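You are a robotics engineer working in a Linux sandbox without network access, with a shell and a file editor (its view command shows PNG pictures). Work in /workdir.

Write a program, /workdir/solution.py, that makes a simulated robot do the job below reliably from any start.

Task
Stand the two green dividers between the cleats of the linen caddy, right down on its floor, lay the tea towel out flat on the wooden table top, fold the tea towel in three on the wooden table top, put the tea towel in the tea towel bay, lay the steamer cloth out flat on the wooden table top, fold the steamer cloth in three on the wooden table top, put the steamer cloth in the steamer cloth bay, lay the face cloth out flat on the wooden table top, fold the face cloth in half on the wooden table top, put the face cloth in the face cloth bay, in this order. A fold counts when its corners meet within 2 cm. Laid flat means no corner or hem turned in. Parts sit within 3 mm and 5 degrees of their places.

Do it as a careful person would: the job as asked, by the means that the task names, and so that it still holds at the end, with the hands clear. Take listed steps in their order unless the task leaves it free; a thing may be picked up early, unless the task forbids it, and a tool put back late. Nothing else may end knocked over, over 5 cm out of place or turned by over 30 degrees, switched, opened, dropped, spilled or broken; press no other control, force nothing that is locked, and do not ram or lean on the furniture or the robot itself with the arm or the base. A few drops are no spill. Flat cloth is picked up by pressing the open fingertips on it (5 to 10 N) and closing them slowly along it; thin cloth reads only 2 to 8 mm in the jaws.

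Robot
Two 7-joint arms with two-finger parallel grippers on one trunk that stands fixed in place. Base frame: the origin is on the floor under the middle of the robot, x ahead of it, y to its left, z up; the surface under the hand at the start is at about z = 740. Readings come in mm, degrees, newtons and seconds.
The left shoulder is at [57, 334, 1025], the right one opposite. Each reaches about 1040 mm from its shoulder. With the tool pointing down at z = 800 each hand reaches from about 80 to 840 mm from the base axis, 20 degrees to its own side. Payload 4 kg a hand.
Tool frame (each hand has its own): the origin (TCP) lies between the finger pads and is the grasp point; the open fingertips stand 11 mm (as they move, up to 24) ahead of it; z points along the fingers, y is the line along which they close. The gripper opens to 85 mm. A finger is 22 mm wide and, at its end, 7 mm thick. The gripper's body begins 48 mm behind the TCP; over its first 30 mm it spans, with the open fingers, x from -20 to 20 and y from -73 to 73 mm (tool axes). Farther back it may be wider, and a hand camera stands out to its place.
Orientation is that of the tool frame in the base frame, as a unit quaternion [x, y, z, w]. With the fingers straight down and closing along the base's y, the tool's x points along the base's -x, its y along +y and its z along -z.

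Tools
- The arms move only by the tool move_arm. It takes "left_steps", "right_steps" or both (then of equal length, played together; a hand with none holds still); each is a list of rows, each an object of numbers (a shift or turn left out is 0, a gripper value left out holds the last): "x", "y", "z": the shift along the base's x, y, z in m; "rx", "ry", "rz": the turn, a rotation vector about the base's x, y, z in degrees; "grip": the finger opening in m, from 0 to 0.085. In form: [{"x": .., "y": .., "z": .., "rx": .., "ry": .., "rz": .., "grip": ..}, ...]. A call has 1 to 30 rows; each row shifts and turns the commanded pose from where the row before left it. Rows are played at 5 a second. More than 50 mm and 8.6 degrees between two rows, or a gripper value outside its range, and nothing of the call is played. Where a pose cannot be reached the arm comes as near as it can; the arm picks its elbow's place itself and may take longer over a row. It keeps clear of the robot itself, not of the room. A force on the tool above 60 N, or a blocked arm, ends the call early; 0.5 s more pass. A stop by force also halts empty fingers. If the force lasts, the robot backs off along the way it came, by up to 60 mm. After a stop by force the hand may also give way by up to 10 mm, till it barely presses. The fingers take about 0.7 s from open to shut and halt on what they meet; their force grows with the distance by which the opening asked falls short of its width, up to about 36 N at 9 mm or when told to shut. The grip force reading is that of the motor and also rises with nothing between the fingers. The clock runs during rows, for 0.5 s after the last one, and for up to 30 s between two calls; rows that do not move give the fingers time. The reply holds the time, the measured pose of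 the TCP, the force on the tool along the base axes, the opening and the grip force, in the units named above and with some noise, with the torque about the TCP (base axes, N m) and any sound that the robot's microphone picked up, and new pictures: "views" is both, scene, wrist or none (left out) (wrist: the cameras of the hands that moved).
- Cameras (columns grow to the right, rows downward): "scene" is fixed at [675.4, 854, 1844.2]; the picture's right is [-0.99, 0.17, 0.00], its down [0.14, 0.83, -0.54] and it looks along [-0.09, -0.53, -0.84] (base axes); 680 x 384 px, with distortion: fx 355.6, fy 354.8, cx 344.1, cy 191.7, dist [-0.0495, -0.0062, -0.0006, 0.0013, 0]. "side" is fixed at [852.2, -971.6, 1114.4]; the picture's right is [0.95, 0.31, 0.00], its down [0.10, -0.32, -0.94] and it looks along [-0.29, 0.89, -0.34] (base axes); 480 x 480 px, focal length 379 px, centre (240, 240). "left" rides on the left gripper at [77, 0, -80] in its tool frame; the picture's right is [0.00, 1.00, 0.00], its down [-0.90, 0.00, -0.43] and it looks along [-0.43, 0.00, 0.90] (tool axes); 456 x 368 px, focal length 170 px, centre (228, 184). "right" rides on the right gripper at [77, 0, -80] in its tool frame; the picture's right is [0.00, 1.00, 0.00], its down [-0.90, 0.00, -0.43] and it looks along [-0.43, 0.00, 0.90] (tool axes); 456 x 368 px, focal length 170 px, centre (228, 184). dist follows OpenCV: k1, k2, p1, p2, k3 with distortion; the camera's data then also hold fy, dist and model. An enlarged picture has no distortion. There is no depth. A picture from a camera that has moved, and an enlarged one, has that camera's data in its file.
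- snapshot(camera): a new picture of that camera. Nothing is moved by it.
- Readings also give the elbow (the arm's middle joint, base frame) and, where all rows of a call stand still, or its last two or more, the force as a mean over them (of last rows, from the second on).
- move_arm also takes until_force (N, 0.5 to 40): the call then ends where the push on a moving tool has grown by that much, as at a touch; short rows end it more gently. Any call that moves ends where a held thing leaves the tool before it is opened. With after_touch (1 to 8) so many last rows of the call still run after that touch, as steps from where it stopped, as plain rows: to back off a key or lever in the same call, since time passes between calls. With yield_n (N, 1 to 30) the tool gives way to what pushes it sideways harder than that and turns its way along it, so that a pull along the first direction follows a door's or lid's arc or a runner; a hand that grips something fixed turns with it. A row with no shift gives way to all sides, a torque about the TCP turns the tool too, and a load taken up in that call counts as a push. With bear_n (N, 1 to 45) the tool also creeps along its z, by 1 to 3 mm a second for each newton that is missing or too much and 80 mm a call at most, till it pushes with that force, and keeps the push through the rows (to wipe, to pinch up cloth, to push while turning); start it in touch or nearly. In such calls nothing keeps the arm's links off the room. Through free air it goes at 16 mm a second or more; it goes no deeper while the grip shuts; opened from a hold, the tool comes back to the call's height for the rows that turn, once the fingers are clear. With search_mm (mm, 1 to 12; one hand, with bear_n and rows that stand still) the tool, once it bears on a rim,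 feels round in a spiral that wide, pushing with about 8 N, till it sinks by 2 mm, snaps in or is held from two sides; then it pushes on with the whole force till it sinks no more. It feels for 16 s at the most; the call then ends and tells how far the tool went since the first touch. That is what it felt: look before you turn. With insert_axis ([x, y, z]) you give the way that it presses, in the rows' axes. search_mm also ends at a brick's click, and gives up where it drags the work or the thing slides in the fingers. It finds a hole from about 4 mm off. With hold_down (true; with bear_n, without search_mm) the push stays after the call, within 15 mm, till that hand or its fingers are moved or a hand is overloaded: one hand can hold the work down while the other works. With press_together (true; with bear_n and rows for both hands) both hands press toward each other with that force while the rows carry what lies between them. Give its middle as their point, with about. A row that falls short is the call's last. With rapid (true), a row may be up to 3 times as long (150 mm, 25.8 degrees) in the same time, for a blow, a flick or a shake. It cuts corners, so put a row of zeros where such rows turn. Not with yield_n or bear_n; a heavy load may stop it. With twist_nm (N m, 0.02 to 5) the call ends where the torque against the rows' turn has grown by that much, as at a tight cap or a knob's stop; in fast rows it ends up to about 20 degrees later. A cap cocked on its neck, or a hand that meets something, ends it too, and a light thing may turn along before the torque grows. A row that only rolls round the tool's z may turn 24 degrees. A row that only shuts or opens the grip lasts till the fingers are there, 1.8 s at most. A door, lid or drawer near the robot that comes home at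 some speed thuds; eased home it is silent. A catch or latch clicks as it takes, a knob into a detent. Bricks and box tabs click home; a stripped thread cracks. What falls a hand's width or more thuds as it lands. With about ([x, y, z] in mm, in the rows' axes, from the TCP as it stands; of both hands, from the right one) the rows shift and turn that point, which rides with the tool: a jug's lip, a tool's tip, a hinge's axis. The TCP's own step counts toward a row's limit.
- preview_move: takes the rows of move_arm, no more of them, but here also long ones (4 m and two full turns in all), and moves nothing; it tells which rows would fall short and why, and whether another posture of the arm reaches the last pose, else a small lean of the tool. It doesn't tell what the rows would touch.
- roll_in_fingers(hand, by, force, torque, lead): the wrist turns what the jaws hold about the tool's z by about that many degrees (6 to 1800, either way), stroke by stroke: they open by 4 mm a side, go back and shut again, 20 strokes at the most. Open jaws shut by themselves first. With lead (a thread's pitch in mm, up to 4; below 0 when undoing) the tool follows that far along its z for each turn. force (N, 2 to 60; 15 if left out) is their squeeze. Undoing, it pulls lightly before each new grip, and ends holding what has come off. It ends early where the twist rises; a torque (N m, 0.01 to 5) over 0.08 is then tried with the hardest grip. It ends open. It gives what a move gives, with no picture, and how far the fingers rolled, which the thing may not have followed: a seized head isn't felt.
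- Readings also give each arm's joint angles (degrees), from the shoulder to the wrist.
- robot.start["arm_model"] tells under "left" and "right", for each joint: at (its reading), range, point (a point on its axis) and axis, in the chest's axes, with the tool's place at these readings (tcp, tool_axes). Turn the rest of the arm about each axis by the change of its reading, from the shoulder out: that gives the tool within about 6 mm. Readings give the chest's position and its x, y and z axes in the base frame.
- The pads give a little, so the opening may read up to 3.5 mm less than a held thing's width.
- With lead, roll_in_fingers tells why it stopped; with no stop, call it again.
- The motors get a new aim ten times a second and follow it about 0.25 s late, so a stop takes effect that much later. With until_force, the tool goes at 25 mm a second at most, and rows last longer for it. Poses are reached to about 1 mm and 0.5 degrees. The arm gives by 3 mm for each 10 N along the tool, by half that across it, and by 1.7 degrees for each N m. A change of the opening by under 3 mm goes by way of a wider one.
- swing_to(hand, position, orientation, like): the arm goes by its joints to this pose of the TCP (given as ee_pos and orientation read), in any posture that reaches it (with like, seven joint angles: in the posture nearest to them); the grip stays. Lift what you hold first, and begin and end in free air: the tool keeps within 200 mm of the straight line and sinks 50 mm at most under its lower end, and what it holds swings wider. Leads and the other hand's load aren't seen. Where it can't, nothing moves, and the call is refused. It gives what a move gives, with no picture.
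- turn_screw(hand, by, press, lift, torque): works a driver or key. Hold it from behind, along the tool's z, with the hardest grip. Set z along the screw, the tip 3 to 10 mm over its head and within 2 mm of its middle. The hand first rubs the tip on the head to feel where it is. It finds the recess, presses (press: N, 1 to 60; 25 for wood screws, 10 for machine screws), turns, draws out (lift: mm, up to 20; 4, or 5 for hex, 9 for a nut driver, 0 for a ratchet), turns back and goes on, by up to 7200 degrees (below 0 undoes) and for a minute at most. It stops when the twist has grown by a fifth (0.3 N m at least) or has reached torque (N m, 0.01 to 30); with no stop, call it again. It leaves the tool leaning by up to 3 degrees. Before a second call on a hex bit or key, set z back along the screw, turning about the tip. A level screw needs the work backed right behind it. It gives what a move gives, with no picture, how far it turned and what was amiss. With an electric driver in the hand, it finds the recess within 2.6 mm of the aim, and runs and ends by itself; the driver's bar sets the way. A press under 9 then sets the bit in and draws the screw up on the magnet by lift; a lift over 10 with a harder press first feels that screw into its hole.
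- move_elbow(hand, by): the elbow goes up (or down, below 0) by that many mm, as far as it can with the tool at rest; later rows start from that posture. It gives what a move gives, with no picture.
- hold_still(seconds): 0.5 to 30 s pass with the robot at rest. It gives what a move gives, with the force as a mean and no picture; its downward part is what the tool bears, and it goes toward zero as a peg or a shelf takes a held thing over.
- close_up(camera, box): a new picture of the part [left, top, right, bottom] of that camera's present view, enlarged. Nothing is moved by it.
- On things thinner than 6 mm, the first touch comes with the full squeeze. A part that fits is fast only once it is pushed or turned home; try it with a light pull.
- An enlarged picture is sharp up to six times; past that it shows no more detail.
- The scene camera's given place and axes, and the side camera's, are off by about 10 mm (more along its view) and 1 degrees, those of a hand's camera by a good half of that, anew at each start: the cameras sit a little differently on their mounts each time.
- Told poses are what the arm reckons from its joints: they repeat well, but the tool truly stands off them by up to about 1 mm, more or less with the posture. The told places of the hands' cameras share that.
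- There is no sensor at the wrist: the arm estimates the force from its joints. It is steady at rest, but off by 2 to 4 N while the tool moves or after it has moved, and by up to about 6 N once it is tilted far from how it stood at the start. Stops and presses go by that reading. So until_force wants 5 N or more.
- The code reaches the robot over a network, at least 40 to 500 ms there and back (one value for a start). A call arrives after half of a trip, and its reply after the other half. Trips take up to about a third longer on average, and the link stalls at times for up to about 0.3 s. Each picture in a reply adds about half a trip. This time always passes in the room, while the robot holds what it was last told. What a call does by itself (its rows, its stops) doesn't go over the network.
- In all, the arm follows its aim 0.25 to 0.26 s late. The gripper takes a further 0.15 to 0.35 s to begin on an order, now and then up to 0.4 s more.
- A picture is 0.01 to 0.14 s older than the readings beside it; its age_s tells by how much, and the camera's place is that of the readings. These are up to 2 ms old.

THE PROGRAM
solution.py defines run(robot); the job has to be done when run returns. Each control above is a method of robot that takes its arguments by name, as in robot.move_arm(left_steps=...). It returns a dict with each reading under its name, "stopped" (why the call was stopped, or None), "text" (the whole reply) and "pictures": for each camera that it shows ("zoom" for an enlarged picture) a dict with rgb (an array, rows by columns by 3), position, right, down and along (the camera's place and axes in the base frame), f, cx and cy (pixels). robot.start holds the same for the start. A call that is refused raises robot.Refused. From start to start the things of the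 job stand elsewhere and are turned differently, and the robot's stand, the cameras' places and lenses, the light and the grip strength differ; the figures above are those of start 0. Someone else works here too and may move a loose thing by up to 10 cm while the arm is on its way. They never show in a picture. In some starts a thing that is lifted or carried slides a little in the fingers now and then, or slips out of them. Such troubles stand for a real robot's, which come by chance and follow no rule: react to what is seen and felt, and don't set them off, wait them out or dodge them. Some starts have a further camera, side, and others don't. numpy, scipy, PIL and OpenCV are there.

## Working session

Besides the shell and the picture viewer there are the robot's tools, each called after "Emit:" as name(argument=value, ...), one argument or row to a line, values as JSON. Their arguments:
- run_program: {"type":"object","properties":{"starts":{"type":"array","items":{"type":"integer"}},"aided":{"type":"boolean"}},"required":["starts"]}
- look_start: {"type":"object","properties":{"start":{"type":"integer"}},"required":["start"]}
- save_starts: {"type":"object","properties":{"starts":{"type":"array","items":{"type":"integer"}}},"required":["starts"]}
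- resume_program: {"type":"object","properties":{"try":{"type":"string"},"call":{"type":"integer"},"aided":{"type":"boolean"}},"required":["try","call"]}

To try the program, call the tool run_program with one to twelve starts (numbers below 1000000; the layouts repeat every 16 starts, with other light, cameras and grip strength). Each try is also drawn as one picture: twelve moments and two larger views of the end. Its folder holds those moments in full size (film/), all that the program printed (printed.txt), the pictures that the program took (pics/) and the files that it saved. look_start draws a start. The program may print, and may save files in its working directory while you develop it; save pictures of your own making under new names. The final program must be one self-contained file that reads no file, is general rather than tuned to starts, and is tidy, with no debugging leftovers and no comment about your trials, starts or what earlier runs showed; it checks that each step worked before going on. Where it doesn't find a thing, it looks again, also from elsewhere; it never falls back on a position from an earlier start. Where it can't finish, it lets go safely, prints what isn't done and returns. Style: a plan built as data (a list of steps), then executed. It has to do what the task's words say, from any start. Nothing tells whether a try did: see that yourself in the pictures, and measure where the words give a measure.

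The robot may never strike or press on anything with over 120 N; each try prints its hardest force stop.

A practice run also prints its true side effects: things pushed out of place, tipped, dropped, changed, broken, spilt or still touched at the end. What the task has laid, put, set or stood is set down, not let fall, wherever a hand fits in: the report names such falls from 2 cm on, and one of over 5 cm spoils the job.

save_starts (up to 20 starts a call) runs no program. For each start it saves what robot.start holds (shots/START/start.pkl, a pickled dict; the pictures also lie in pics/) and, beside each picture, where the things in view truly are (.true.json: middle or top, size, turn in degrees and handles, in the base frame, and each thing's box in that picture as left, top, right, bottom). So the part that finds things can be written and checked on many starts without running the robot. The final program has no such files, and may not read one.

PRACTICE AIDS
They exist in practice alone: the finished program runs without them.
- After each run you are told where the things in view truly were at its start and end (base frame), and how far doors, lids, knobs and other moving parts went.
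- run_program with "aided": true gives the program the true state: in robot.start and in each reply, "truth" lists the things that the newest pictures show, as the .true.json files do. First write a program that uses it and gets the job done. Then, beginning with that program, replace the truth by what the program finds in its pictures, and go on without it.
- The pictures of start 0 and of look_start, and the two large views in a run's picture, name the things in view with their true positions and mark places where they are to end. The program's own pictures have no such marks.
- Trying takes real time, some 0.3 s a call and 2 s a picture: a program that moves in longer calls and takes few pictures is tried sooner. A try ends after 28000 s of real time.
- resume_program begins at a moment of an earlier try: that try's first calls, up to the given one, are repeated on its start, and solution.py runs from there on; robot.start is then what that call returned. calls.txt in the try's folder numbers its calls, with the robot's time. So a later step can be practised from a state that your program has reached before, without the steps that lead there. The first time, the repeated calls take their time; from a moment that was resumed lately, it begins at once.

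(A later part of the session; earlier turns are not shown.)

```bash
cd /workdir; ls; ls dev runs; wc -l dev/*.py; cat mk.sh
```

```text
__pycache__
dev
dump.py
mk.sh
pics
runs
shots
solution.py
start0
dev:
base.py
dbg.py
e1.py
e2.py
e3.py
e4.py
e5.py
e6.py
lib.py
mock.py
mont.py
p0_head.py
p1_arms.py
p2_view.py
p3_bench.py
p4_dividers.py
p5_cloth.py
rs.py
x5.py

runs:
002_start0
003_start0
003_start3
003_start5
004_start0
004_start1
004_start2
004_start26
004_start27
004_start28
004_start29
004_start3
004_start4
004_start5
004_start6
004_start9
005_start0
005_start1
005_start2
005_start3
005_start4
005_start5
006_start0
006_start1
006_start10
006_start11
006_start2
006_start3
006_start4
006_start5
006_start6
006_start7
006_start8
006_start9
   64 dev/base.py
   48 dev/dbg.py
   15 dev/e1.py
   34 dev/e2.py
   24 dev/e3.py
  129 dev/e4.py
  199 dev/e5.py
   39 dev/e6.py
   15 dev/lib.py
   34 dev/mock.py
   14 dev/mont.py
   48 dev/p0_head.py
  167 dev/p1_arms.py
  174 dev/p2_view.py
  171 dev/p3_bench.py
   95 dev/p4_dividers.py
   31 dev/p5_cloth.py
   17 dev/rs.py
  161 dev/x5.py
 1479 total
#!/bin/sh
cd /workdir; rm -rf /tmp/var; mkdir /tmp/var; F=""; for f in "$@"; do F="$F dev/$f.py"; done; cat dev/p[0-9]_*.py dev/dbg.py $F > solution.py; python3 -m py_compile solution.py && wc -l solution.py
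```

```bash
cd /workdir; cat dev/p0_head.py dev/p1_arms.py
```

```text
"""Fit the dividers into the linen caddy, then flatten, fold and stow three cloths."""
import itertools
import math
from collections import namedtuple
from functools import cached_property

import cv2
import numpy as np
from scipy.optimize import least_squares
from scipy.spatial.transform import Rotation

HANDS = ("left", "right")
UP = np.array([0.0, 0.0, 1.0])


class Trouble(Exception):
    """A step did not work out as planned."""


def unit(v):
    v = np.asarray(v, float)
    return v / max(np.linalg.norm(v), 1e-9)


def length(v):
    return float(np.linalg.norm(v))


def across(v):
    """The plane vector v turned a quarter to the left."""
    return np.array([-v[1], v[0]])


def at(xy, z):
    return np.array([xy[0], xy[1], z], float)


def heading(v):
    return math.degrees(math.atan2(v[1], v[0]))


def bearing(degrees):
    return np.array([math.cos(math.radians(degrees)), math.sin(math.radians(degrees))])


def wrap(degrees, period=360.0):
    return (degrees + period / 2) % period - period / 2


# ---------------------------------------------------------------- arms

Pose = namedtuple("Pose", "pos rot grip", defaults=(None, None, None))

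WRIST_TO_TCP = 309.5
UPPER_ARM, FOREARM = 421.0, 314.5
TIP = 24.0
HAND_BALLS = np.array([(0, 20, -2, 20), (0, -20, -2, 20), (0, 34, -55, 32), (0, -34, -55, 32), (0, 0, -120, 50), (82, 0, -85, 30),
                       (60, 0, -185, 36), (-55, 0, -125, 30), (0, 0, -200, 50), (0, 0, -310, 60)], float)


def tool(yaw=0.0, pitch=0.0, roll=0.0):
    """Fingers down, camera on the side that yaw points to; pitch swings the fingertips to that side, roll to the left."""
    return Rotation.from_euler("ZYX", [yaw, -pitch, 180.0 + roll], degrees=True)


def yaw_of(pose):
    return heading(pose.rot.apply([0, -1, 0])) - 90


def tips_of(pose):
    return pose.pos + TIP * pose.rot.apply(UP)


def raised(pose, height, grip=None):
    return Pose(pose.pos + height * UP, pose.rot, grip)


def between(start, end, share):
    turn = (end.rot * start.rot.inv()).as_rotvec()
    return Pose(start.pos + share * (end.pos - start.pos), Rotation.from_rotvec(share * turn) * start.rot)


def balls(pose):
    """Centres of the balls that enclose a hand."""
    return pose.pos + pose.rot.apply(HAND_BALLS[:, :3])


def hand_gap(one, other):
    radii = HAND_BALLS[:, 3]
    return float((np.linalg.norm(balls(one)[:, None] - balls(other), axis=-1) - radii[:, None] - radii).min())


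def path_gap(one, other):
    """The least room between two hands that run through these poses in step."""
    return min(hand_gap(between(*a, share), between(*b, share))
               for a, b in zip(itertools.pairwise(one), itertools.pairwise(other)) for share in (0.25, 0.5, 0.75, 1.0))


class Arms:
    """Moves both arms through absolute poses and knows what they can reach."""

    def __init__(self, robot):
        self.robot = robot
        self.state = dict(robot.start)
        self.model = robot.start["arm_model"]
        self.chest = np.array(robot.start["chest position"], float)
        self.shoulder = {h: self.chest + self.model[h]["point"][1] for h in HANDS}
        self.aim = {h: self.measured(h) for h in HANDS}

    def measured(self, hand):
        return Pose(np.array(self.state[hand + "_ee_pos"], float), Rotation.from_quat(self.state[hand + "_orientation"]))

    def opening(self, hand):
        return self.state[hand + "_opening"]

    def force(self, hand):
        return np.array(self.state[hand + "_force"], float)

    def azimuth(self, hand, place):
        return heading(place[:2] - self.shoulder[hand][:2])

    def slack(self, hand, pose):
        """Room left before the pose is out of reach with the elbow up, in mm or degrees; below 0 if it is."""
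        fingers, camera_side = pose.rot.apply(UP), pose.rot.apply([1, 0, 0])
        span = pose.pos - WRIST_TO_TCP * fingers - self.shoulder[hand]
        reach = length(span)
        if reach > 715:
            return 715 - reach
        along = (UPPER_ARM ** 2 - FOREARM ** 2 + reach ** 2) / (2 * reach)
        sideways = unit(np.cross(UP, span))
        elbow = along * unit(span) + math.sqrt(max(UPPER_ARM ** 2 - along ** 2, 0)) * np.cross(unit(span), sideways)
        wrist_bend = math.degrees(math.acos(np.clip(unit(span - elbow) @ fingers, -1, 1)))
        twist = math.degrees(math.atan2(camera_side @ sideways, camera_side @ np.cross(fingers, sideways)))
        return min(715 - reach, reach - 265, 108 - wrist_bend, 155 - abs(twist))

    def forward(self, hand, joints):
        """Tool pose and Jacobian for joint angles in degrees."""
        model = self.model[hand]
        rot, shift, axes, points = np.eye(3), np.zeros(3), [], []
        for axis, point, turn in zip(np.array(model["axis"]), np.array(model["point"]), np.radians(joints - model["at"])):
            axes.append(rot @ axis)
            points.append(rot @ point + shift)
            step = Rotation.from_rotvec(unit(axis) * turn).as_matrix()
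            rot, shift = rot @ step, shift + rot @ (point - step @ point)
        tcp = rot @ model["tcp"] + shift
        jacobian = np.vstack([np.cross(axes, tcp - points).T / 300, np.transpose(axes)])
        return Pose(tcp + self.chest, Rotation.from_matrix(rot @ np.transpose(model["tool_axes"]))), jacobian

    def posture(self, hand, pose):
        """Joint angles that reach the pose with the elbow straight up."""
        joints = np.array([-heading(pose.pos - self.shoulder[hand]), 25, 0, 85, 0, 60, 0], float)
        if self.model[hand]["axis"][0][2] > 0:
            joints[0] *= -1
        free = [0, 1, 3, 4, 5, 6]
        for _ in range(60):
            now, jacobian = self.forward(hand, joints)
            error = np.r_[(pose.pos - now.pos) / 300, (pose.rot * now.rot.inv()).as_rotvec()]
            if length(error) < 1e-3:
                break
            j = jacobian[:, free]
            joints[free] += np.clip(np.degrees(j.T @ np.linalg.solve(j @ j.T + 0.003 * np.eye(6), error)), -15, 15)
        return wrap(joints)

    def swing(self, hand, pose):
        """Go to the pose by the joints, ending with the elbow up."""
        self.state.update(self.robot.swing_to(hand=hand, position=pose.pos.tolist(), orientation=pose.rot.as_quat().tolist(),
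                                              like=self.posture(hand, pose).tolist()))
        self.aim[hand] = self.measured(hand)

    def rows(self, paths, speed, rapid):
        """Rows that take the hands through their waypoints in step; leaves aim at the ends."""
        shift_limit, turn_limit = (149.0, 25.0) if rapid else (49.5, 8.4)
        rows = {h: [] for h in paths}
        for leg in itertools.zip_longest(*paths.values(), fillvalue=Pose()):
            changes = {}
            for hand, goal in zip(paths, leg):
                start = self.aim[hand]
                end = Pose(start.pos if goal.pos is None else goal.pos, start.rot if goal.rot is None else goal.rot)
                changes[hand] = (end.pos - start.pos, (end.rot * start.rot.inv()).as_rotvec(degrees=True), goal.grip)
                self.aim[hand] = end
            count = max(1, *(math.ceil(max(length(shift) / min(speed / 5, shift_limit), length(turn) / turn_limit) - 1e-6)
                             for shift, turn, _ in changes.values()))
            for hand, (shift, turn, grip) in changes.items():
                row = dict(zip(("x", "y", "z", "rx", "ry", "rz"), (np.r_[shift / 1000, turn] / count).tolist()))
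                if grip is not None:
                    row["grip"] = grip / 1000
                rows[hand] += [row] * count
        return rows

    def move(self, paths, speed=250.0, **options):
        """Follow a pose or a list of poses with each hand named; tells whether they all arrived."""
        paths = {h: [p] if isinstance(p, Pose) else list(p) for h, p in paths.items()}
        rapid = speed > 250
        if rapid:
            options["rapid"] = True
        rows = self.rows(paths, speed, rapid)
        for first in range(0, max(map(len, rows.values())), 30):
            reply = self.robot.move_arm(**{h + "_steps": r[first:first + 30] for h, r in rows.items()}, **options)
            self.state.update(reply)
            if reply["stopped"] or "out of reach" in reply["text"]:
                break
        arrived = not reply["stopped"] and "out of reach" not in reply["text"]
        for hand in paths:
            now = self.measured(hand)
            astray = length(now.pos - self.aim[hand].pos) > 6 or (now.rot * self.aim[hand].rot.inv()).magnitude() > 0.05
            if astray or not arrived or "bear_n" in options:
                self.aim[hand] = now
                arrived = arrived and (not astray or "bear_n" in options)
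        return arrived

    def go(self, paths, speed=250.0):
        """A move that has to arrive."""
        if not self.move(paths, speed):
            raise Trouble("the arm did not get there: %s" % (self.state["stopped"] or "out of reach"))
```

```bash
cd /workdir; cat dev/p2_view.py dev/p3_bench.py
```

```text
# ---------------------------------------------------------------- pictures

HAND_OUTLINE = [(0.0, 0.66), (0.42, 0.66), (0.28, 0.42), (0.26, 0.12), (0.56, 0.12), (0.92, 0.42), (1.6, 0.62), (1.6, 1.3), (0.0, 1.3)]

WOOD, PINE, GREEN, BLUE, PINK, GREY = range(6)
COLOURS = np.array([(0.29, -0.24, 0.0), (0.13, -0.42, 0.10), (-0.33, -0.30, -0.08),
                    (-0.28, 0.25, 0.0), (0.38, 0.09, 0.08), (0.01, -0.01, 0.14)], np.float32)


def disc(radius):
    return cv2.getStructuringElement(cv2.MORPH_ELLIPSE, (2 * round(radius) + 1,) * 2)


def morph(mask, operation, radius):
    return cv2.morphologyEx(mask.astype(np.uint8), operation, disc(radius)) > 0


def blobs(mask):
    """The connected parts of a mask, largest first."""
    _, labels, stats, _ = cv2.connectedComponentsWithStats(mask.astype(np.uint8))
    return (labels == 1 + k for k in np.argsort(-stats[1:, cv2.CC_STAT_AREA]))


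def nearest(values, centres):
    return np.argmin([((values - centre) ** 2).sum(-1) for centre in centres], 0)


class Box(namedtuple("Box", "centre angle size")):
    """A rectangle on the table; its first size runs along the heading angle."""

    def point(self, local):
        along = bearing(self.angle)
        return self.centre + np.asarray(local, float) @ [along, across(along)]

    def local(self, xy):
        along = bearing(self.angle)
        return (xy - self.centre) @ np.transpose([along, across(along)])

    def corners(self, margin=0.0):
        return self.point(np.array([(-1, -1), (1, -1), (1, 1), (-1, 1)]) * (np.array(self.size) / 2 + margin))


class View:
    """One picture with the geometry of its hand camera; mount is the correction of the camera's told place."""

    def __init__(self, picture, mount):
        self.picture = picture
        told = Rotation.from_matrix(np.transpose([picture[k] for k in ("right", "down", "along")]))
        self.axes = (told * Rotation.from_rotvec(mount[3:], degrees=True)).as_matrix()
        self.eye = picture["position"] + told.apply(mount[:3])
        self.focal = picture["f"]
        self.centre = np.array([picture["cx"], picture["cy"]]) - 0.5

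    def pixels(self, points):
        local = (np.asarray(points, float) - self.eye) @ self.axes
        return local[..., :2] / np.maximum(local[..., 2:], 1.0) * self.focal + self.centre

    def on_level(self, pixels, z):
        slopes = (np.asarray(pixels, float) - self.centre) / self.focal
        rays = np.concatenate([slopes, np.ones_like(slopes[..., :1])], -1) @ self.axes.T
        return (self.eye + rays * (z - self.eye[2]) / rays[..., 2:])[..., :2]

    def clear_part(self):
        """The pixels that the hand's own open fingers do not cover."""
        clear = np.ones(self.picture["rgb"].shape[:2], np.uint8)
        for side in (1, -1):
            cv2.fillPoly(clear, [np.int32(np.array(HAND_OUTLINE) * (side, 1) * self.focal + self.centre)], 0)
        return cv2.erode(clear, disc(1), borderValue=0)


class Plan:
    """A view redrawn as a map of one level: rows run along x, columns along y."""

    def __init__(self, view, low, high, z, cell=1.0):
        self.view, self.low, self.z, self.cell = view, np.array(low, float), z, cell
        xs, ys = (np.arange(a, b, cell) for a, b in zip(low, high))
        grid = np.stack(np.broadcast_arrays(xs[:, None], ys[None, :], z), -1)
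        where = view.pixels(grid).astype(np.float32)
        self.rgb = cv2.remap(view.picture["rgb"], where, None, cv2.INTER_CUBIC)
        self.seen = cv2.remap(view.clear_part(), where, None, cv2.INTER_NEAREST) > 0

    def xy(self, cells):
        """Base-frame places of (column, row) cells."""
        return self.low + np.asarray(cells, float)[..., ::-1] * self.cell

    def cells(self, xy):
        return ((np.asarray(xy, float) - self.low) / self.cell)[..., ::-1]

    def places(self, mask):
        return self.xy(np.argwhere(mask)[:, ::-1])

    def inside(self, polygon):
        return cv2.fillPoly(np.zeros(self.seen.shape, np.uint8), [np.int32(np.round(self.cells(polygon)))], 1) > 0

    def sample(self, image, xy):
        return cv2.remap(image.astype(np.float32), self.cells(xy).astype(np.float32), None, cv2.INTER_LINEAR)

    @cached_property
    def classes(self):
        """The nearest of COLOURS for each cell, -1 where unseen; the colours adapt to the light of this picture."""
        logs = np.log(cv2.GaussianBlur(self.rgb.astype(np.float32), (0, 0), 0.8) + 4)
        colour = np.stack([logs[..., 0] - logs[..., 1], logs[..., 2] - logs[..., 1], 0.25 * (logs.mean(-1) - 4.6)], -1)
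        sample, centres = colour[self.seen][::17], COLOURS.copy()
        for _ in range(3):
            labels = nearest(sample, centres)
            for k in range(len(centres)):
                if (labels == k).sum() * self.cell ** 2 > 300:
                    centres[k] = COLOURS[k] + np.clip(np.median(sample[labels == k], 0) - COLOURS[k], -0.09, 0.09)
        return np.where(self.seen, nearest(colour, centres), -1)

    def fit(self, image, box, patches, reaches):
        """Shift and turn a box until its patches (middle, size) frame bright parts of the image; also tells the share that fits."""
        points, normals = [], []
        for (middle, size), axis, side in itertools.product(patches, (0, 1), (-1, 1)):
            normal = side * np.eye(2)[axis]
            for share in np.linspace(-0.35, 0.35, 9):
                points.append(middle + (normal / 2 + share * np.eye(2)[1 - axis]) * size)
                normals.append(normal)
        points, normals = np.array(points), np.array(normals)
        terms = np.c_[normals, np.radians(points[:, 0] * normals[:, 1] - points[:, 1] * normals[:, 0]), np.ones(len(points))]
        for reach in reaches:
            steps = np.arange(-reach, reach + 0.1, 0.5)
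            profiles = self.sample(cv2.GaussianBlur(image.astype(np.float32), (0, 0), 1.0), box.point(points[:, None] + steps[:, None] * normals[:, None]))
            fall = -np.gradient(profiles, axis=1)
            weights = np.maximum(fall - 0.6 * fall.max(1, keepdims=True), 0) + 1e-9
            offsets = weights @ steps / weights.sum(1)
            result = least_squares(lambda change: terms @ change - offsets, np.zeros(4), loss="soft_l1", f_scale=0.5)
            box = box._replace(centre=box.point(result.x[:2]), angle=box.angle + result.x[2])
        return box, float(np.mean(np.abs(result.fun) < 1.2))

    def grain(self):
        grey = np.log(self.rgb.astype(np.float32).sum(-1) + 30)
        return cv2.GaussianBlur(grey, (0, 0), 1.0) - cv2.GaussianBlur(grey, (0, 0), 5.0)


def grain_matches(one, other, surface, search):
    """Places in two plans of equal extent at which the same patch of wood grain shows."""
    half = 20
    grains = [p.grain() for p in (one, other)]
    bare = [cv2.erode(np.uint8(morph(np.isin(p.classes, surface), cv2.MORPH_CLOSE, 2)), np.ones((2 * half + 15,) * 2), borderValue=0) for p in (one, other)]
    room = half + search
    pairs = []
    for r, c in itertools.product(*(range(room, n - room, half) for n in one.seen.shape)):
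        if bare[0][r, c] and bare[1][r, c]:
            fit = cv2.matchTemplate(grains[1][r - room:r + room, c - room:c + room], grains[0][r - half:r + half, c - half:c + half], cv2.TM_CCOEFF_NORMED)
            _, best, _, (u, v) = cv2.minMaxLoc(fit)
            if best > 0.5 and 0 < u < 2 * search and 0 < v < 2 * search:
                peak = [(a - b) / (2 * (a + b - 2 * best) - 1e-9) for a, b in (fit[v, [u - 1, u + 1]], fit[[v - 1, v + 1], u])]
                pairs.append([(c, r), (c + u - search + peak[0], r + v - search + peak[1])])
    return one.xy(np.reshape(pairs, (-1, 2, 2)) - 0.5)


def camera_mount(pictures, low, high, z, surface):
    """The correction of a hand camera's place that makes the table look the same in all these pictures."""
    mount = np.zeros(6)
    for search in (22, 4):
        plans = [Plan(View(p, mount), low, high, z, 1.3) for p in pictures]
        links = []
        for pair in itertools.combinations(range(len(plans)), 2):
            places = grain_matches(plans[pair[0]], plans[pair[1]], surface, search)
            links.append([(k, plans[k].view.pixels(np.insert(places[:, side], 2, z, 1))) for side, k in enumerate(pair)])

        def misfit(trial):
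            views = [View(p, trial) for p in pictures]
            gaps = [views[i].on_level(a, z) - views[j].on_level(b, z) for (i, a), (j, b) in links]
            return np.r_[np.concatenate(gaps).ravel(), trial / (6, 6, 6, 0.7, 0.7, 0.7)]

        for scale in (5.0, 1.0):
            mount = least_squares(misfit, mount, loss="cauchy", f_scale=scale, x_scale=(6, 6, 6, 1, 1, 1)).x
    if (np.abs(misfit(mount)) < 1).sum() < 120:
        raise Trouble("too little of the table shows to true the hand camera on it")
    return mount


# ---------------------------------------------------------------- the table and the caddy

CADDY_SIZE, CADDY_FLOOR = (481.0, 316.0), 6.0
LABELS = [(np.array([along, 0.0]), np.array([32.0, 150.0])) for along in (-149.3, 3.6, 153.1)]
ROOM = ((130.0, -620.0), (1100.0, 1020.0))
COUNTER_CORNER = (40.0, 265.0)
CAMERA = (77.0, 0.0, -80.0)


def find_table(plans):
    """The near right and far left corners of the wooden top in plans of equal extent."""
    wood = np.sum([p.classes == WOOD for p in plans], 0) > 0.5 * np.sum([p.seen for p in plans], 0)
    top = next(blobs(morph(wood, cv2.MORPH_OPEN, 4)), None)
    if top is None or top.sum() * plans[0].cell ** 2 < 1e5:
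        raise Trouble("no wooden table top in view")
    rows, columns = (np.flatnonzero(top.sum(axis) * plans[0].cell > 70) for axis in (1, 0))
    return plans[0].xy((columns[0], rows[0])), plans[0].xy((columns[-1], rows[-1]))


def find_caddy(view, z):
    """The caddy, placed by the three white labels on its floor; None if they do not show."""
    plan = Plan(view, *ROOM, z + CADDY_FLOOR, 3.0)
    white, pine = (np.float32(plan.classes == colour) for colour in (GREY, PINE))
    best = (0.0, None)
    for angle in range(-18, 19, 3):
        label, border = np.zeros((2, 151, 151), np.float32)
        for middle, size in LABELS:
            patch = Box(Box(np.zeros(2), angle, CADDY_SIZE).point(middle), angle, size)
            for stencil, margin in ((label, 0), (border, 15)):
                cv2.fillPoly(stencil, [np.int32(patch.corners(margin)[:, ::-1] / plan.cell + 75.5)], 1)
        border -= label
        score = cv2.filter2D(white, -1, label / label.sum()) * cv2.filter2D(pine, -1, border / border.sum())
        _, peak, _, cell = cv2.minMaxLoc(score)
        if peak > best[0]:
            best = (peak, Box(plan.xy(cell), angle, CADDY_SIZE))
    if best[0] < 0.25:
        return None
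    plan = Plan(view, best[1].centre - 240, best[1].centre + 240, z + CADDY_FLOOR, 0.8)
    caddy, share = plan.fit(plan.rgb[..., 2], best[1], LABELS, (7, 4, 3))
    return caddy if share > 0.55 else None


class Bench:
    """Knows the table and the caddy, and takes the hands and their cameras about over them."""

    def __init__(self, robot):
        self.robot = robot
        self.arms = Arms(robot)
        self.mount = {hand: np.zeros(6) for hand in HANDS}
        self.z = 740.0
        self.low, self.high = np.array(ROOM)
        self.caddy = None

    def stance(self, hand, tips, yaw, grip=None, level=False):
        """The most upright pose with the fingertips here, or None; level keeps both tips equally high."""
        axis = at(across(bearing(yaw if level else self.arms.azimuth(hand, tips))), 0)
        for lean in sorted(range(-32, 33 if tips[2] < self.z + 60 else 57, 4), key=abs):
            rot = Rotation.from_rotvec(-lean * axis, degrees=True) * tool(yaw)
            pose = Pose(tips + 11 * abs(math.sin(math.radians(lean))) * UP - TIP * rot.apply(UP), rot, grip)
            if self.arms.slack(hand, pose) > 0 and self.clear(pose):
                return pose
        return None

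    def clear(self, pose):
        """Whether the hand's body stays off the table and off the counter at the table's near left corner."""
        (x, y, z), radius = balls(pose)[2:].T, HAND_BALLS[2:, 3]
        at_counter = (x - radius < self.low[0] + COUNTER_CORNER[0]) & (y + radius > self.high[1] - COUNTER_CORNER[1])
        return not np.any(at_counter & (z - radius < self.z + 260) | (z - radius < self.z + 15))

    def approach(self, hand, goal, height):
        """Waypoints from where the hand is, not lower than this height on the way, to the goal."""
        start = self.arms.aim[hand]
        height = min(height, max(start.pos[2], goal.pos[2]) + length((goal.pos - start.pos)[:2]) / 2)
        first = raised(start, max(height - start.pos[2], 0))
        last = raised(goal, max(height - goal.pos[2], 0), goal.grip)
        twists = [wrap(yaw_of(p) - self.arms.azimuth(hand, p.pos)) for p in (start, goal)]
        middle = between(first, last, 0.5)
        if abs(twists[0] - twists[1]) > 140 or self.arms.slack(hand, middle) < 0:
            tips = tips_of(middle)
            middle = self.stance(hand, tips, self.arms.azimuth(hand, tips) + np.mean(twists)) or middle
        return [start, first, middle._replace(grip=goal.grip), last, goal]

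    def travel(self, goals, height=120.0):
        """Take hands through free air to these poses, together or in turn so that they keep apart."""
        routes = {hand: self.approach(hand, goal, self.z + height) for hand, goal in goals.items()}
        for order in ([list(goals)], [[h] for h in goals], [[h] for h in reversed(goals)]):
            now, gaps = dict(self.arms.aim), []
            for group in order:
                gaps.append(path_gap(*(routes[h] if h in group else [now[h]] * 5 for h in HANDS)))
                now.update({h: goals[h] for h in group})
            if min(gaps) > min(0.0, hand_gap(*self.arms.aim.values())):
                for group in order:
                    self.arms.go({hand: routes[hand][1:] for hand in group})
                return
        if all(length(self.arms.aim[h].pos - self.rest(h).pos) < 10 for h in HANDS):
            raise Trouble("the hands would meet")
        self.arms.go({hand: self.approach(hand, self.rest(hand), self.z + height)[1:] for hand in HANDS})
        self.travel(goals, height)

    def rest(self, hand):
        """A pose in which the hand is out of the other's way."""
        side = self.caddy.centre[1] + (-20 if hand == "right" else 680)
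        return Pose(np.array([self.caddy.centre[0] - 40, side, self.z + 230]), tool(0, 10))

    def camera_over(self, hand, xy, height, yaw=0.0, pitch=5.0):
        """A pose with the hand's camera this high over a place, or as near to it as the arm reaches."""
        outward = bearing(self.arms.azimuth(hand, xy))
        for nudge, lean in itertools.product((0, -40, 40, -80, 80, -140, 140, -220), (0, 7, -7, 14, 21, 28)):
            rot = Rotation.from_rotvec(-lean * at(across(outward), 0), degrees=True) * tool(yaw, pitch)
            pose = Pose(at(xy + nudge * outward, self.z + height) - rot.apply(CAMERA), rot, 85.0)
            if self.arms.slack(hand, pose) > 0 and self.clear(pose):
                return pose
        raise Trouble("no place to look from")

    def view(self, hand, around=None):
        """A new picture of the hand's camera, enlarged to these points if any are given."""
        if around is None:
            return View(self.robot.snapshot(camera=hand)["pictures"][hand], self.mount[hand])
        pose = self.arms.measured(hand)
        slopes = (around - pose.pos - pose.rot.apply(CAMERA)) @ pose.rot.apply([(0, 1, 0), (-0.9, 0, -0.43), (-0.43, 0, 0.9)]).T
        pixels = slopes[:, :2] / slopes[:, 2:] * 170 + (228, 184)
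        half = min(max(np.ptp(pixels, axis=0) / (456, 368)) / 2 + 0.02, 0.5) * np.array([456, 368])
        middle = np.clip((pixels.min(0) + pixels.max(0)) / 2, half, (456, 368) - half)
        box = [round(v) for v in (*(middle - half), *(middle + half))]
        return View(self.robot.close_up(camera=hand, box=box)["pictures"]["zoom"], self.mount[hand])

    def survey(self):
        """Find the table and the caddy, and true each hand camera on pictures from several sides."""
        starts = {"left": (520, 400), "right": (520, -250)}
        for hand in HANDS:
            self.arms.swing(hand, Pose(at(starts[hand], self.z + 390), tool(0, 18)))
        views = {hand: [self.view(hand)] for hand in HANDS}
        self.low, self.high = find_table([Plan(views[h][0], *ROOM, self.z, 4.0) for h in HANDS])
        self.caddy = find_caddy(views["right"][0], self.z) or self.search_caddy()
        centres = {"left": self.caddy.centre + (20, 640), "right": self.caddy.centre}
        for offset, height, yaw, pitch in (((20, 60), 330, 75, 15), ((-90, 0), 300, 0, 25), ((70, -60), 310, -75, 15)):
            self.travel({hand: self.camera_over(hand, centres[hand] + offset, height, yaw, pitch) for hand in HANDS})
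            for hand in HANDS:
                views[hand].append(self.view(hand))
        self.feel_table(Plan(views["left"][2], self.low, self.high, self.z, 4.0))
        floor = self.caddy.corners(20)
        areas = {"left": ((self.low[0], floor[:, 1].max()), self.high, self.z, (WOOD,)),
                 "right": (floor.min(0), floor.max(0), self.z + CADDY_FLOOR, (PINE, GREY))}
        for hand in HANDS:
            self.mount[hand] = camera_mount([v.picture for v in views[hand]], *areas[hand])
        self.low, self.high = find_table([Plan(View(v.picture, self.mount[h]), *ROOM, self.z, 4.0) for h in HANDS for v in views[h]])
        return View(views["right"][0].picture, self.mount["right"])

    def feel_table(self, plan):
        """Touch a bare spot of the table to learn its height."""
        room = cv2.distanceTransform(np.pad(np.uint8(plan.classes == WOOD), 1), cv2.DIST_L2, 3)[1:-1, 1:-1] * plan.cell
        spots = plan.places(room > min(70, 0.8 * room.max()))
        spot = spots[np.argmin(np.linalg.norm(spots - self.arms.aim["left"].pos[:2], axis=1))]
        above = self.stance("left", at(spot, self.z + 22), yaw_of(self.arms.aim["left"]), 0.0)
        self.travel({"left": above})
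        if self.arms.move({"left": raised(above, -50)}, 25, until_force=7):
            raise Trouble("the table is not where it seemed")
        self.z = tips_of(self.arms.measured("left"))[2]
        self.arms.go({"left": raised(above, 150)})

    def search_caddy(self):
        """Look for the caddy with the right hand, from more than one place if need be."""
        first = self.caddy.centre if self.caddy else np.array([560.0, -200.0])
        for offset, height, yaw in (((0, 0), 340, 90), ((0, 0), 450, 0), ((0, 120), 480, 0), ((0, -120), 480, 0)):
            self.travel({"right": self.camera_over("right", first + offset, height, yaw, 8)})
            caddy = find_caddy(self.view("right"), self.z)
            if caddy:
                return caddy
        raise Trouble("the caddy is not to be found")
```

```bash
cd /workdir; cat dev/p4_dividers.py dev/p5_cloth.py dev/dbg.py dev/rs.py dev/e6.py
```

```text
# ---------------------------------------------------------------- dividers

DIVIDER_TOP, DIVIDER_HEIGHT = np.array([298.0, 12.0]), 43.0
SLOTS = {"far": 68.5, "near": -61.5}


def loose_dividers(bench, view):
    """The tops of the green bars that stand outside the caddy."""
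    plan = Plan(view, (bench.low[0] - 60, bench.caddy.centre[1]), bench.high, bench.z + DIVIDER_HEIGHT, 2.0)
    green = morph(plan.classes == GREEN, cv2.MORPH_OPEN, 1)
    glint = morph(green, cv2.MORPH_DILATE, 5) & (plan.classes == GREY)
    points = plan.places((green | glint) & ~plan.inside(bench.caddy.corners(2)))
    tops = []
    while len(points) > 450 and len(tops) < 3:
        lines = []
        for angle in range(180):
            counts = np.convolve(np.histogram(points @ across(bearing(angle)), np.arange(-1501, 1502, 2))[0], [1, 2, 3, 3, 3, 2, 1], "same")
            lines.append((counts.max(), angle, 2 * counts.argmax() - 1500))
        _, angle, offset = max(lines)
        line = Box(offset * across(bearing(angle)), angle, DIVIDER_TOP)
        along, aside = line.local(points).T
        on_line = along[np.abs(aside) < 7]
        on_line = on_line[np.abs(on_line - np.median(on_line)) < 175]
        if len(on_line) > 400:
            tops.append(line._replace(centre=line.point((np.mean(np.percentile(on_line, (1, 99))), 0))))
        points = points[np.abs(aside) > 14]
    return tops


def spot_divider(bench):
    """Bring the right camera straight over a loose divider and measure its top."""
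    arms = bench.arms
    lookouts = [Box(bench.caddy.point(p), 0.0, DIVIDER_TOP) for p in ((0, 300), (-40, 480), (120, 330))]
    tops = loose_dividers(bench, bench.view("right"))
    for _ in range(7):
        if not tops and not lookouts:
            break
        aim = tops[0] if tops else lookouts.pop(0)
        azimuth = arms.azimuth("right", aim.centre)
        aim = aim._replace(angle=azimuth + wrap(aim.angle - azimuth, 180))
        bench.travel({"right": bench.camera_over("right", aim.point((50, 0)), 305 if tops else 420, aim.angle, 12)})
        tops = sorted(loose_dividers(bench, bench.view("right")), key=lambda top: length(top.centre - aim.centre))
        if tops and np.all(np.abs(aim.local(tops[0].centre)) < (30, 8)) and abs(wrap(tops[0].angle - aim.angle, 180)) < 4:
            z, frame = bench.z + DIVIDER_HEIGHT, tops[0].corners(25)
            plan = Plan(bench.view("right", np.insert(frame, 2, z, 1)), frame.min(0), frame.max(0), z, 0.6)
            greenness = np.log((plan.rgb[..., 1] + 4.0) / (plan.rgb[..., 0] + 4.0))
            top, share = plan.fit(greenness, tops[0], [(np.zeros(2), DIVIDER_TOP)], (12, 5, 3))
            if share > 0.6:
                return top._replace(angle=aim.angle + wrap(top.angle - aim.angle, 180))
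    raise Trouble("no loose divider is to be found")


def pick_divider(bench):
    """Grip a loose divider by its middle; gives its top as it stood and the pose of the hand on it."""
    arms = bench.arms
    top = spot_divider(bench)
    grasp = bench.stance("right", at(top.centre, bench.z + 20), top.angle, level=True)
    if grasp is None:
        raise Trouble("the divider is out of reach")
    bench.travel({"right": raised(grasp, 34, 24.0)})
    if arms.move({"right": grasp}, 25, until_force=7):
        arms.move({"right": [Pose(grip=0.0), Pose()]})
    if not 8 < arms.opening("right") < 15:
        arms.go({"right": [Pose(grip=26.0), raised(grasp, 80)]})
        raise Trouble("the fingers missed the divider")
    return top, grasp


def press_home(bench, seat):
    """Lower the held divider into its slot, feeling for the way in where it lands on an edge."""
    arms = bench.arms
    arms.move({"right": raised(seat, -4)}, 25, until_force=8)
    for spiral in (2.5, 3.5, 5):
        print("HOME", np.round(arms.measured("right").pos - seat.pos, 1))
        if arms.measured("right").pos[2] < seat.pos[2] + 2:
            break
        arms.move({"right": [Pose()] * 2}, bear_n=14, search_mm=spiral)
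        print(arms.state["text"][:500])
    return arms.measured("right").pos[2] < seat.pos[2] + 2


def seat_divider(bench, slot):
    """Stand a loose divider between a pair of cleats, down on the caddy's floor."""
    arms = bench.arms
    bench.caddy = bench.search_caddy()
    top, grasp = pick_divider(bench)
    turn = Rotation.from_euler("z", bench.caddy.angle + math.copysign(90, top.angle + 30) - top.angle, degrees=True)
    floor = at(bench.caddy.point((SLOTS[slot], 0)), bench.z + CADDY_FLOOR)
    seat = Pose(floor + turn.apply(grasp.pos - at(top.centre, bench.z)), turn * grasp.rot)
    arms.go({"right": [raised(grasp, 62), raised(seat, 56), raised(seat, 45)]}, 200)
    home = press_home(bench, seat)
    arms.go({"right": [Pose(grip=30.0), raised(arms.aim["right"], 70)]})
    return top, home


# ---------------------------------------------------------------- cloth

Cloth = namedtuple("Cloth", "colour width length thickness layers bay")
CLOTHS = {"tea towel": Cloth(BLUE, 240.0, 380.0, 2.0, 3, -150.0),
          "steamer cloth": Cloth(GREY, 250.0, 250.0, 2.0, 3, 3.5),
          "face cloth": Cloth(PINK, 240.0, 240.0, 6.0, 2, 153.5)}

Pinch = namedtuple("Pinch", "xy yaw inward")


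def pinch(bench, pinches, opening=36.0, height=8.0, still=0.0):
    """Press the open fingertips on the cloth and close them slowly; gives the hands that hold some."""
    arms = bench.arms
    poses = {hand: bench.stance(hand, at(p.xy, bench.z), p.yaw, level=True) for hand, p in pinches.items()}
    bench.travel({hand: raised(pose, 65, opening) for hand, pose in poses.items()})
    arms.move({hand: raised(pose, height) for hand, pose in poses.items()}, 150)
    for _ in range(4):
        arms.move({hand: [Pose()] * 3 for hand in poses}, bear_n=7)
        if min(arms.force(hand)[2] for hand in poses) > 4:
            break
    steps = [*np.arange(opening - 6, 2.9, -6), 0.0, 0.0, 0.0]
    paths = {}
    for hand, p in pinches.items():
        closing = across(bearing(p.yaw))
        inner = at(closing * np.sign(closing @ p.inward), 0)
        paths[hand] = [Pose(arms.aim[hand].pos + inner * (still * (opening - grip) / 2 + 0.02 * k), None, float(grip)) for k, grip in enumerate(steps, 1)]
    arms.move(paths, bear_n=7)
    arms.move({hand: raised(arms.aim[hand], 12, 0.0) for hand in poses}, 60)
    return [hand for hand in poses if arms.opening(hand) > 0.5]

# ---- development helpers
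import time, pickle, json
import os, builtins
_LOG = open('log.txt', 'w', buffering=1)
def print(*a, **k): builtins.print(*a, **k, file=_LOG)
def say(*a): builtins.print(*a); print(*a)
class Spy:
    def __init__(s, robot, verbose=True):
        s._r = robot; s.start = robot.start; s.Refused = robot.Refused; s.truth = {}; s.n = 0; s.verbose = verbose; s.t0 = time.time(); s.clock = 0
        s._take(robot.start)
    def _take(s, r):
        seen = {}
        for t in r.get('truth', []) or []: seen.setdefault(t['name'], []).append(t)
        s.truth.update(seen)
        s.clock = r.get('clock', s.clock)
    def __getattr__(s, name):
        f = getattr(s._r, name)
        def call(**kw):
            s.n += 1
            r = f(**kw); s._take(r)
            if s.verbose and 'clock' in r:
                hands = [h for h in HANDS if h + '_steps' in kw or kw.get('hand') == h]
                o = {k: v for k, v in kw.items() if k in ('until_force', 'bear_n', 'rapid')}
                n = max([len(kw.get(h + '_steps', [])) for h in HANDS])
                print('  #%d t=%.1f real=%.0f %s %d %s' % (s.n, r['clock'], time.time() - s.t0, name, n, o or ''), ' | '.join('%s %s F%s o%.1f/%.0f j%s' % (h[0].upper(), r[h + '_ee_pos'], r[h + '_force'], r[h + '_opening'], r[h + '_finger_force'], np.round(r[h + '_joint angles']).astype(int).tolist()) for h in hands))
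                if r['stopped']: print('     STOP', r['stopped'][:110])
                for l in r['text'].split('\n'):
                    if 'reach' in l or 'sound' in l or 'clear' in l or 'heard' in l: print('     !', l[:200])
            return r
        return call
    def corners(s, name, show=True):
        t = s.truth[name][0]
        if show: print('  TRUTH', name, np.array(t['own_corners']).astype(int).tolist(), t['lies_open'], t['top_z'])
        return np.array(t['own_corners'])
    def zoom(s, cam, P, half):
        c = s.start['pictures'].get(cam) if 'pictures' in s.start else None
        if c is None or c.get('rgb') is None:
            if not hasattr(s, '_cams'): s._cams = {}
            if cam not in s._cams: s._cams[cam] = s.snapshot(camera=cam)['pictures'][cam]
            c = s._cams[cam]
        d = np.array(P) - c['position']; z = d @ c['along']
        u = c['cx'] + c['f'] * (d @ c['right']) / z; v = c['cy'] + c['f'] * (d @ c['down']) / z
        H, W = c['rgb'].shape[:2]; hv = c['f'] * half / z; hu = hv * W / H
        box = [int(max(0, u - hu)), int(max(0, v - hv)), int(min(W, u + hu)), int(min(H, v + hv))]
        return s.close_up(camera=cam, box=box)
def V(*a): return np.array(a, float)

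import traceback
def variant():
    k = 0
    while True:
        try: os.mkdir('/tmp/var/%d' % k); return k
        except FileExistsError: k += 1
def resumed(robot, k):
    class R:
        def __getattr__(s, n): return getattr(robot, n)
    r = R(); st = pickle.load(open('/workdir/shots/%d/start.pkl' % k, 'rb'))
    r.start = dict({a: st[a] for a in ('arm_model', 'chest position')}, **robot.start)
    spy = Spy(r); b = Bench(spy)
    d = pickle.load(open(LOOKS, 'rb'))[0]
    b.mount['left'], b.low, b.high, b.caddy, b.z = d[3], d[5], d[6], Box(d[7], 0., CADDY_SIZE), d[8]
    return spy, b
def tipshot(b, hand='left'):
    return b.robot.close_up(camera=hand, box=[228 - 62, 217 - 62, 228 + 62, 217 + 38])
LOOKS = '/workdir/runs/006_start1/looks.pkl'
def corner_pinch(b, A, B, n, close, a, s, opening, still, height):
    if A[1] < B[1]: A, B = B, A
    e = unit(A - B)
    ins = [n, n] if close == 'x' else [unit(n - e), unit(n + e)] if close == 'diag' else [-e, e]
    xy = [A + a * n - s * e, B + a * n + s * e]
    best = None
    for (c1, p1, P1), (c2, p2, P2) in itertools.product(options(b, 'left', xy[0], ins[0])[:6], options(b, 'right', xy[1], ins[1])[:6]):
        if hand_gap(P1, P2) > 12 and (best is None or c1 + c2 < best[0]): best = (c1 + c2, p1, p2)
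    ps = {'left': best[1], 'right': best[2]}
    held = pinch(b, ps, opening, height, still)
    say('HELD', [b.arms.opening(h) for h in HANDS], [round(wrap(p.yaw)) for p in ps.values()])
    return ps
def run(robot):
    K = variant(); t0 = time.time()
    robot, b = resumed(robot, 1); name = 'steamer cloth'; cl = CLOTHS[name]
    close, a, s, opening, still, rel = [('x', 3, 12, 24, 0, 'high'), ('diag', 5, 5, 30, 0, 'high'), ('y', 11, 5, 30, 0, 'high'),
        ('x', 24, 12, 30, 0, 'iron'), ('y', 11, 24, 30, 0, 'iron'), ('diag', 22, 22, 30, 0, 'iron')][K]
    say(K, close, a, s, opening, still, rel, os.getcwd(), round(t0) % 10000)
    c = look(b, name, 'before')[:, :2]; o = c[np.argsort(c[:, 0])]; n = unit(o[:2].mean(0) - o[2:].mean(0))
    ps = corner_pinch(b, o[2], o[3], n, close, a, s, opening, still, 5)
    tipshot(b); truth_of(robot, name, 'pinched')
    mid = (ps['left'].xy + ps['right'].xy) / 2; gap = length(ps['left'].xy - ps['right'].xy)
    gap += {'x': 0, 'diag': opening * 0.7, 'y': opening}[close] * -1 + (opening if close == 'y' else 0) * 0 - 2
    def F(x, z, g=None): return {h: (at((x, mid[1] + sg * gap / 2), b.z + z), ps[h].yaw, g) for h, sg in (('left', 1), ('right', -1))}
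    x1 = mid[0] + 20; x0 = x1 - 240
    play(b, [F(mid[0] - 60, 100), F(x0 + 40, 250), F(x0, 260)], 250)
    tipshot(b); truth_of(robot, name, 'hang')
    play(b, [F(x0 + 240 * s_, z) for s_, z in ((0.08, 225), (0.3, 170), (0.82, 40), (1, 16))], 200)
    tipshot(b); truth_of(robot, name, 'landed')
    if rel == 'high':
        play(b, [F(x1, 16, 24.), F(x1, 16), F(x1 + 15, 22), F(x1 + 20, 60)], 80)
    else:
        play(b, [F(x1, 3)], 60)
        b.arms.move({h: [Pose()] * 3 for h in HANDS}, bear_n=5)
        b.arms.move({h: [Pose(b.arms.aim[h].pos + [0.02 * k, 0, 0], None, float(g)) for k, g in enumerate((6, 12, 18, 24, 30, 36, 40), 1)] for h in HANDS}, bear_n=5)
        tipshot(b)
        b.arms.move({h: raised(b.arms.aim[h], 50) for h in HANDS})
    c = look(b, name, 'after'); say(c.astype(int).tolist(), robot.truth[name][0]['lies_open'], round(time.time()) % 10000)
```

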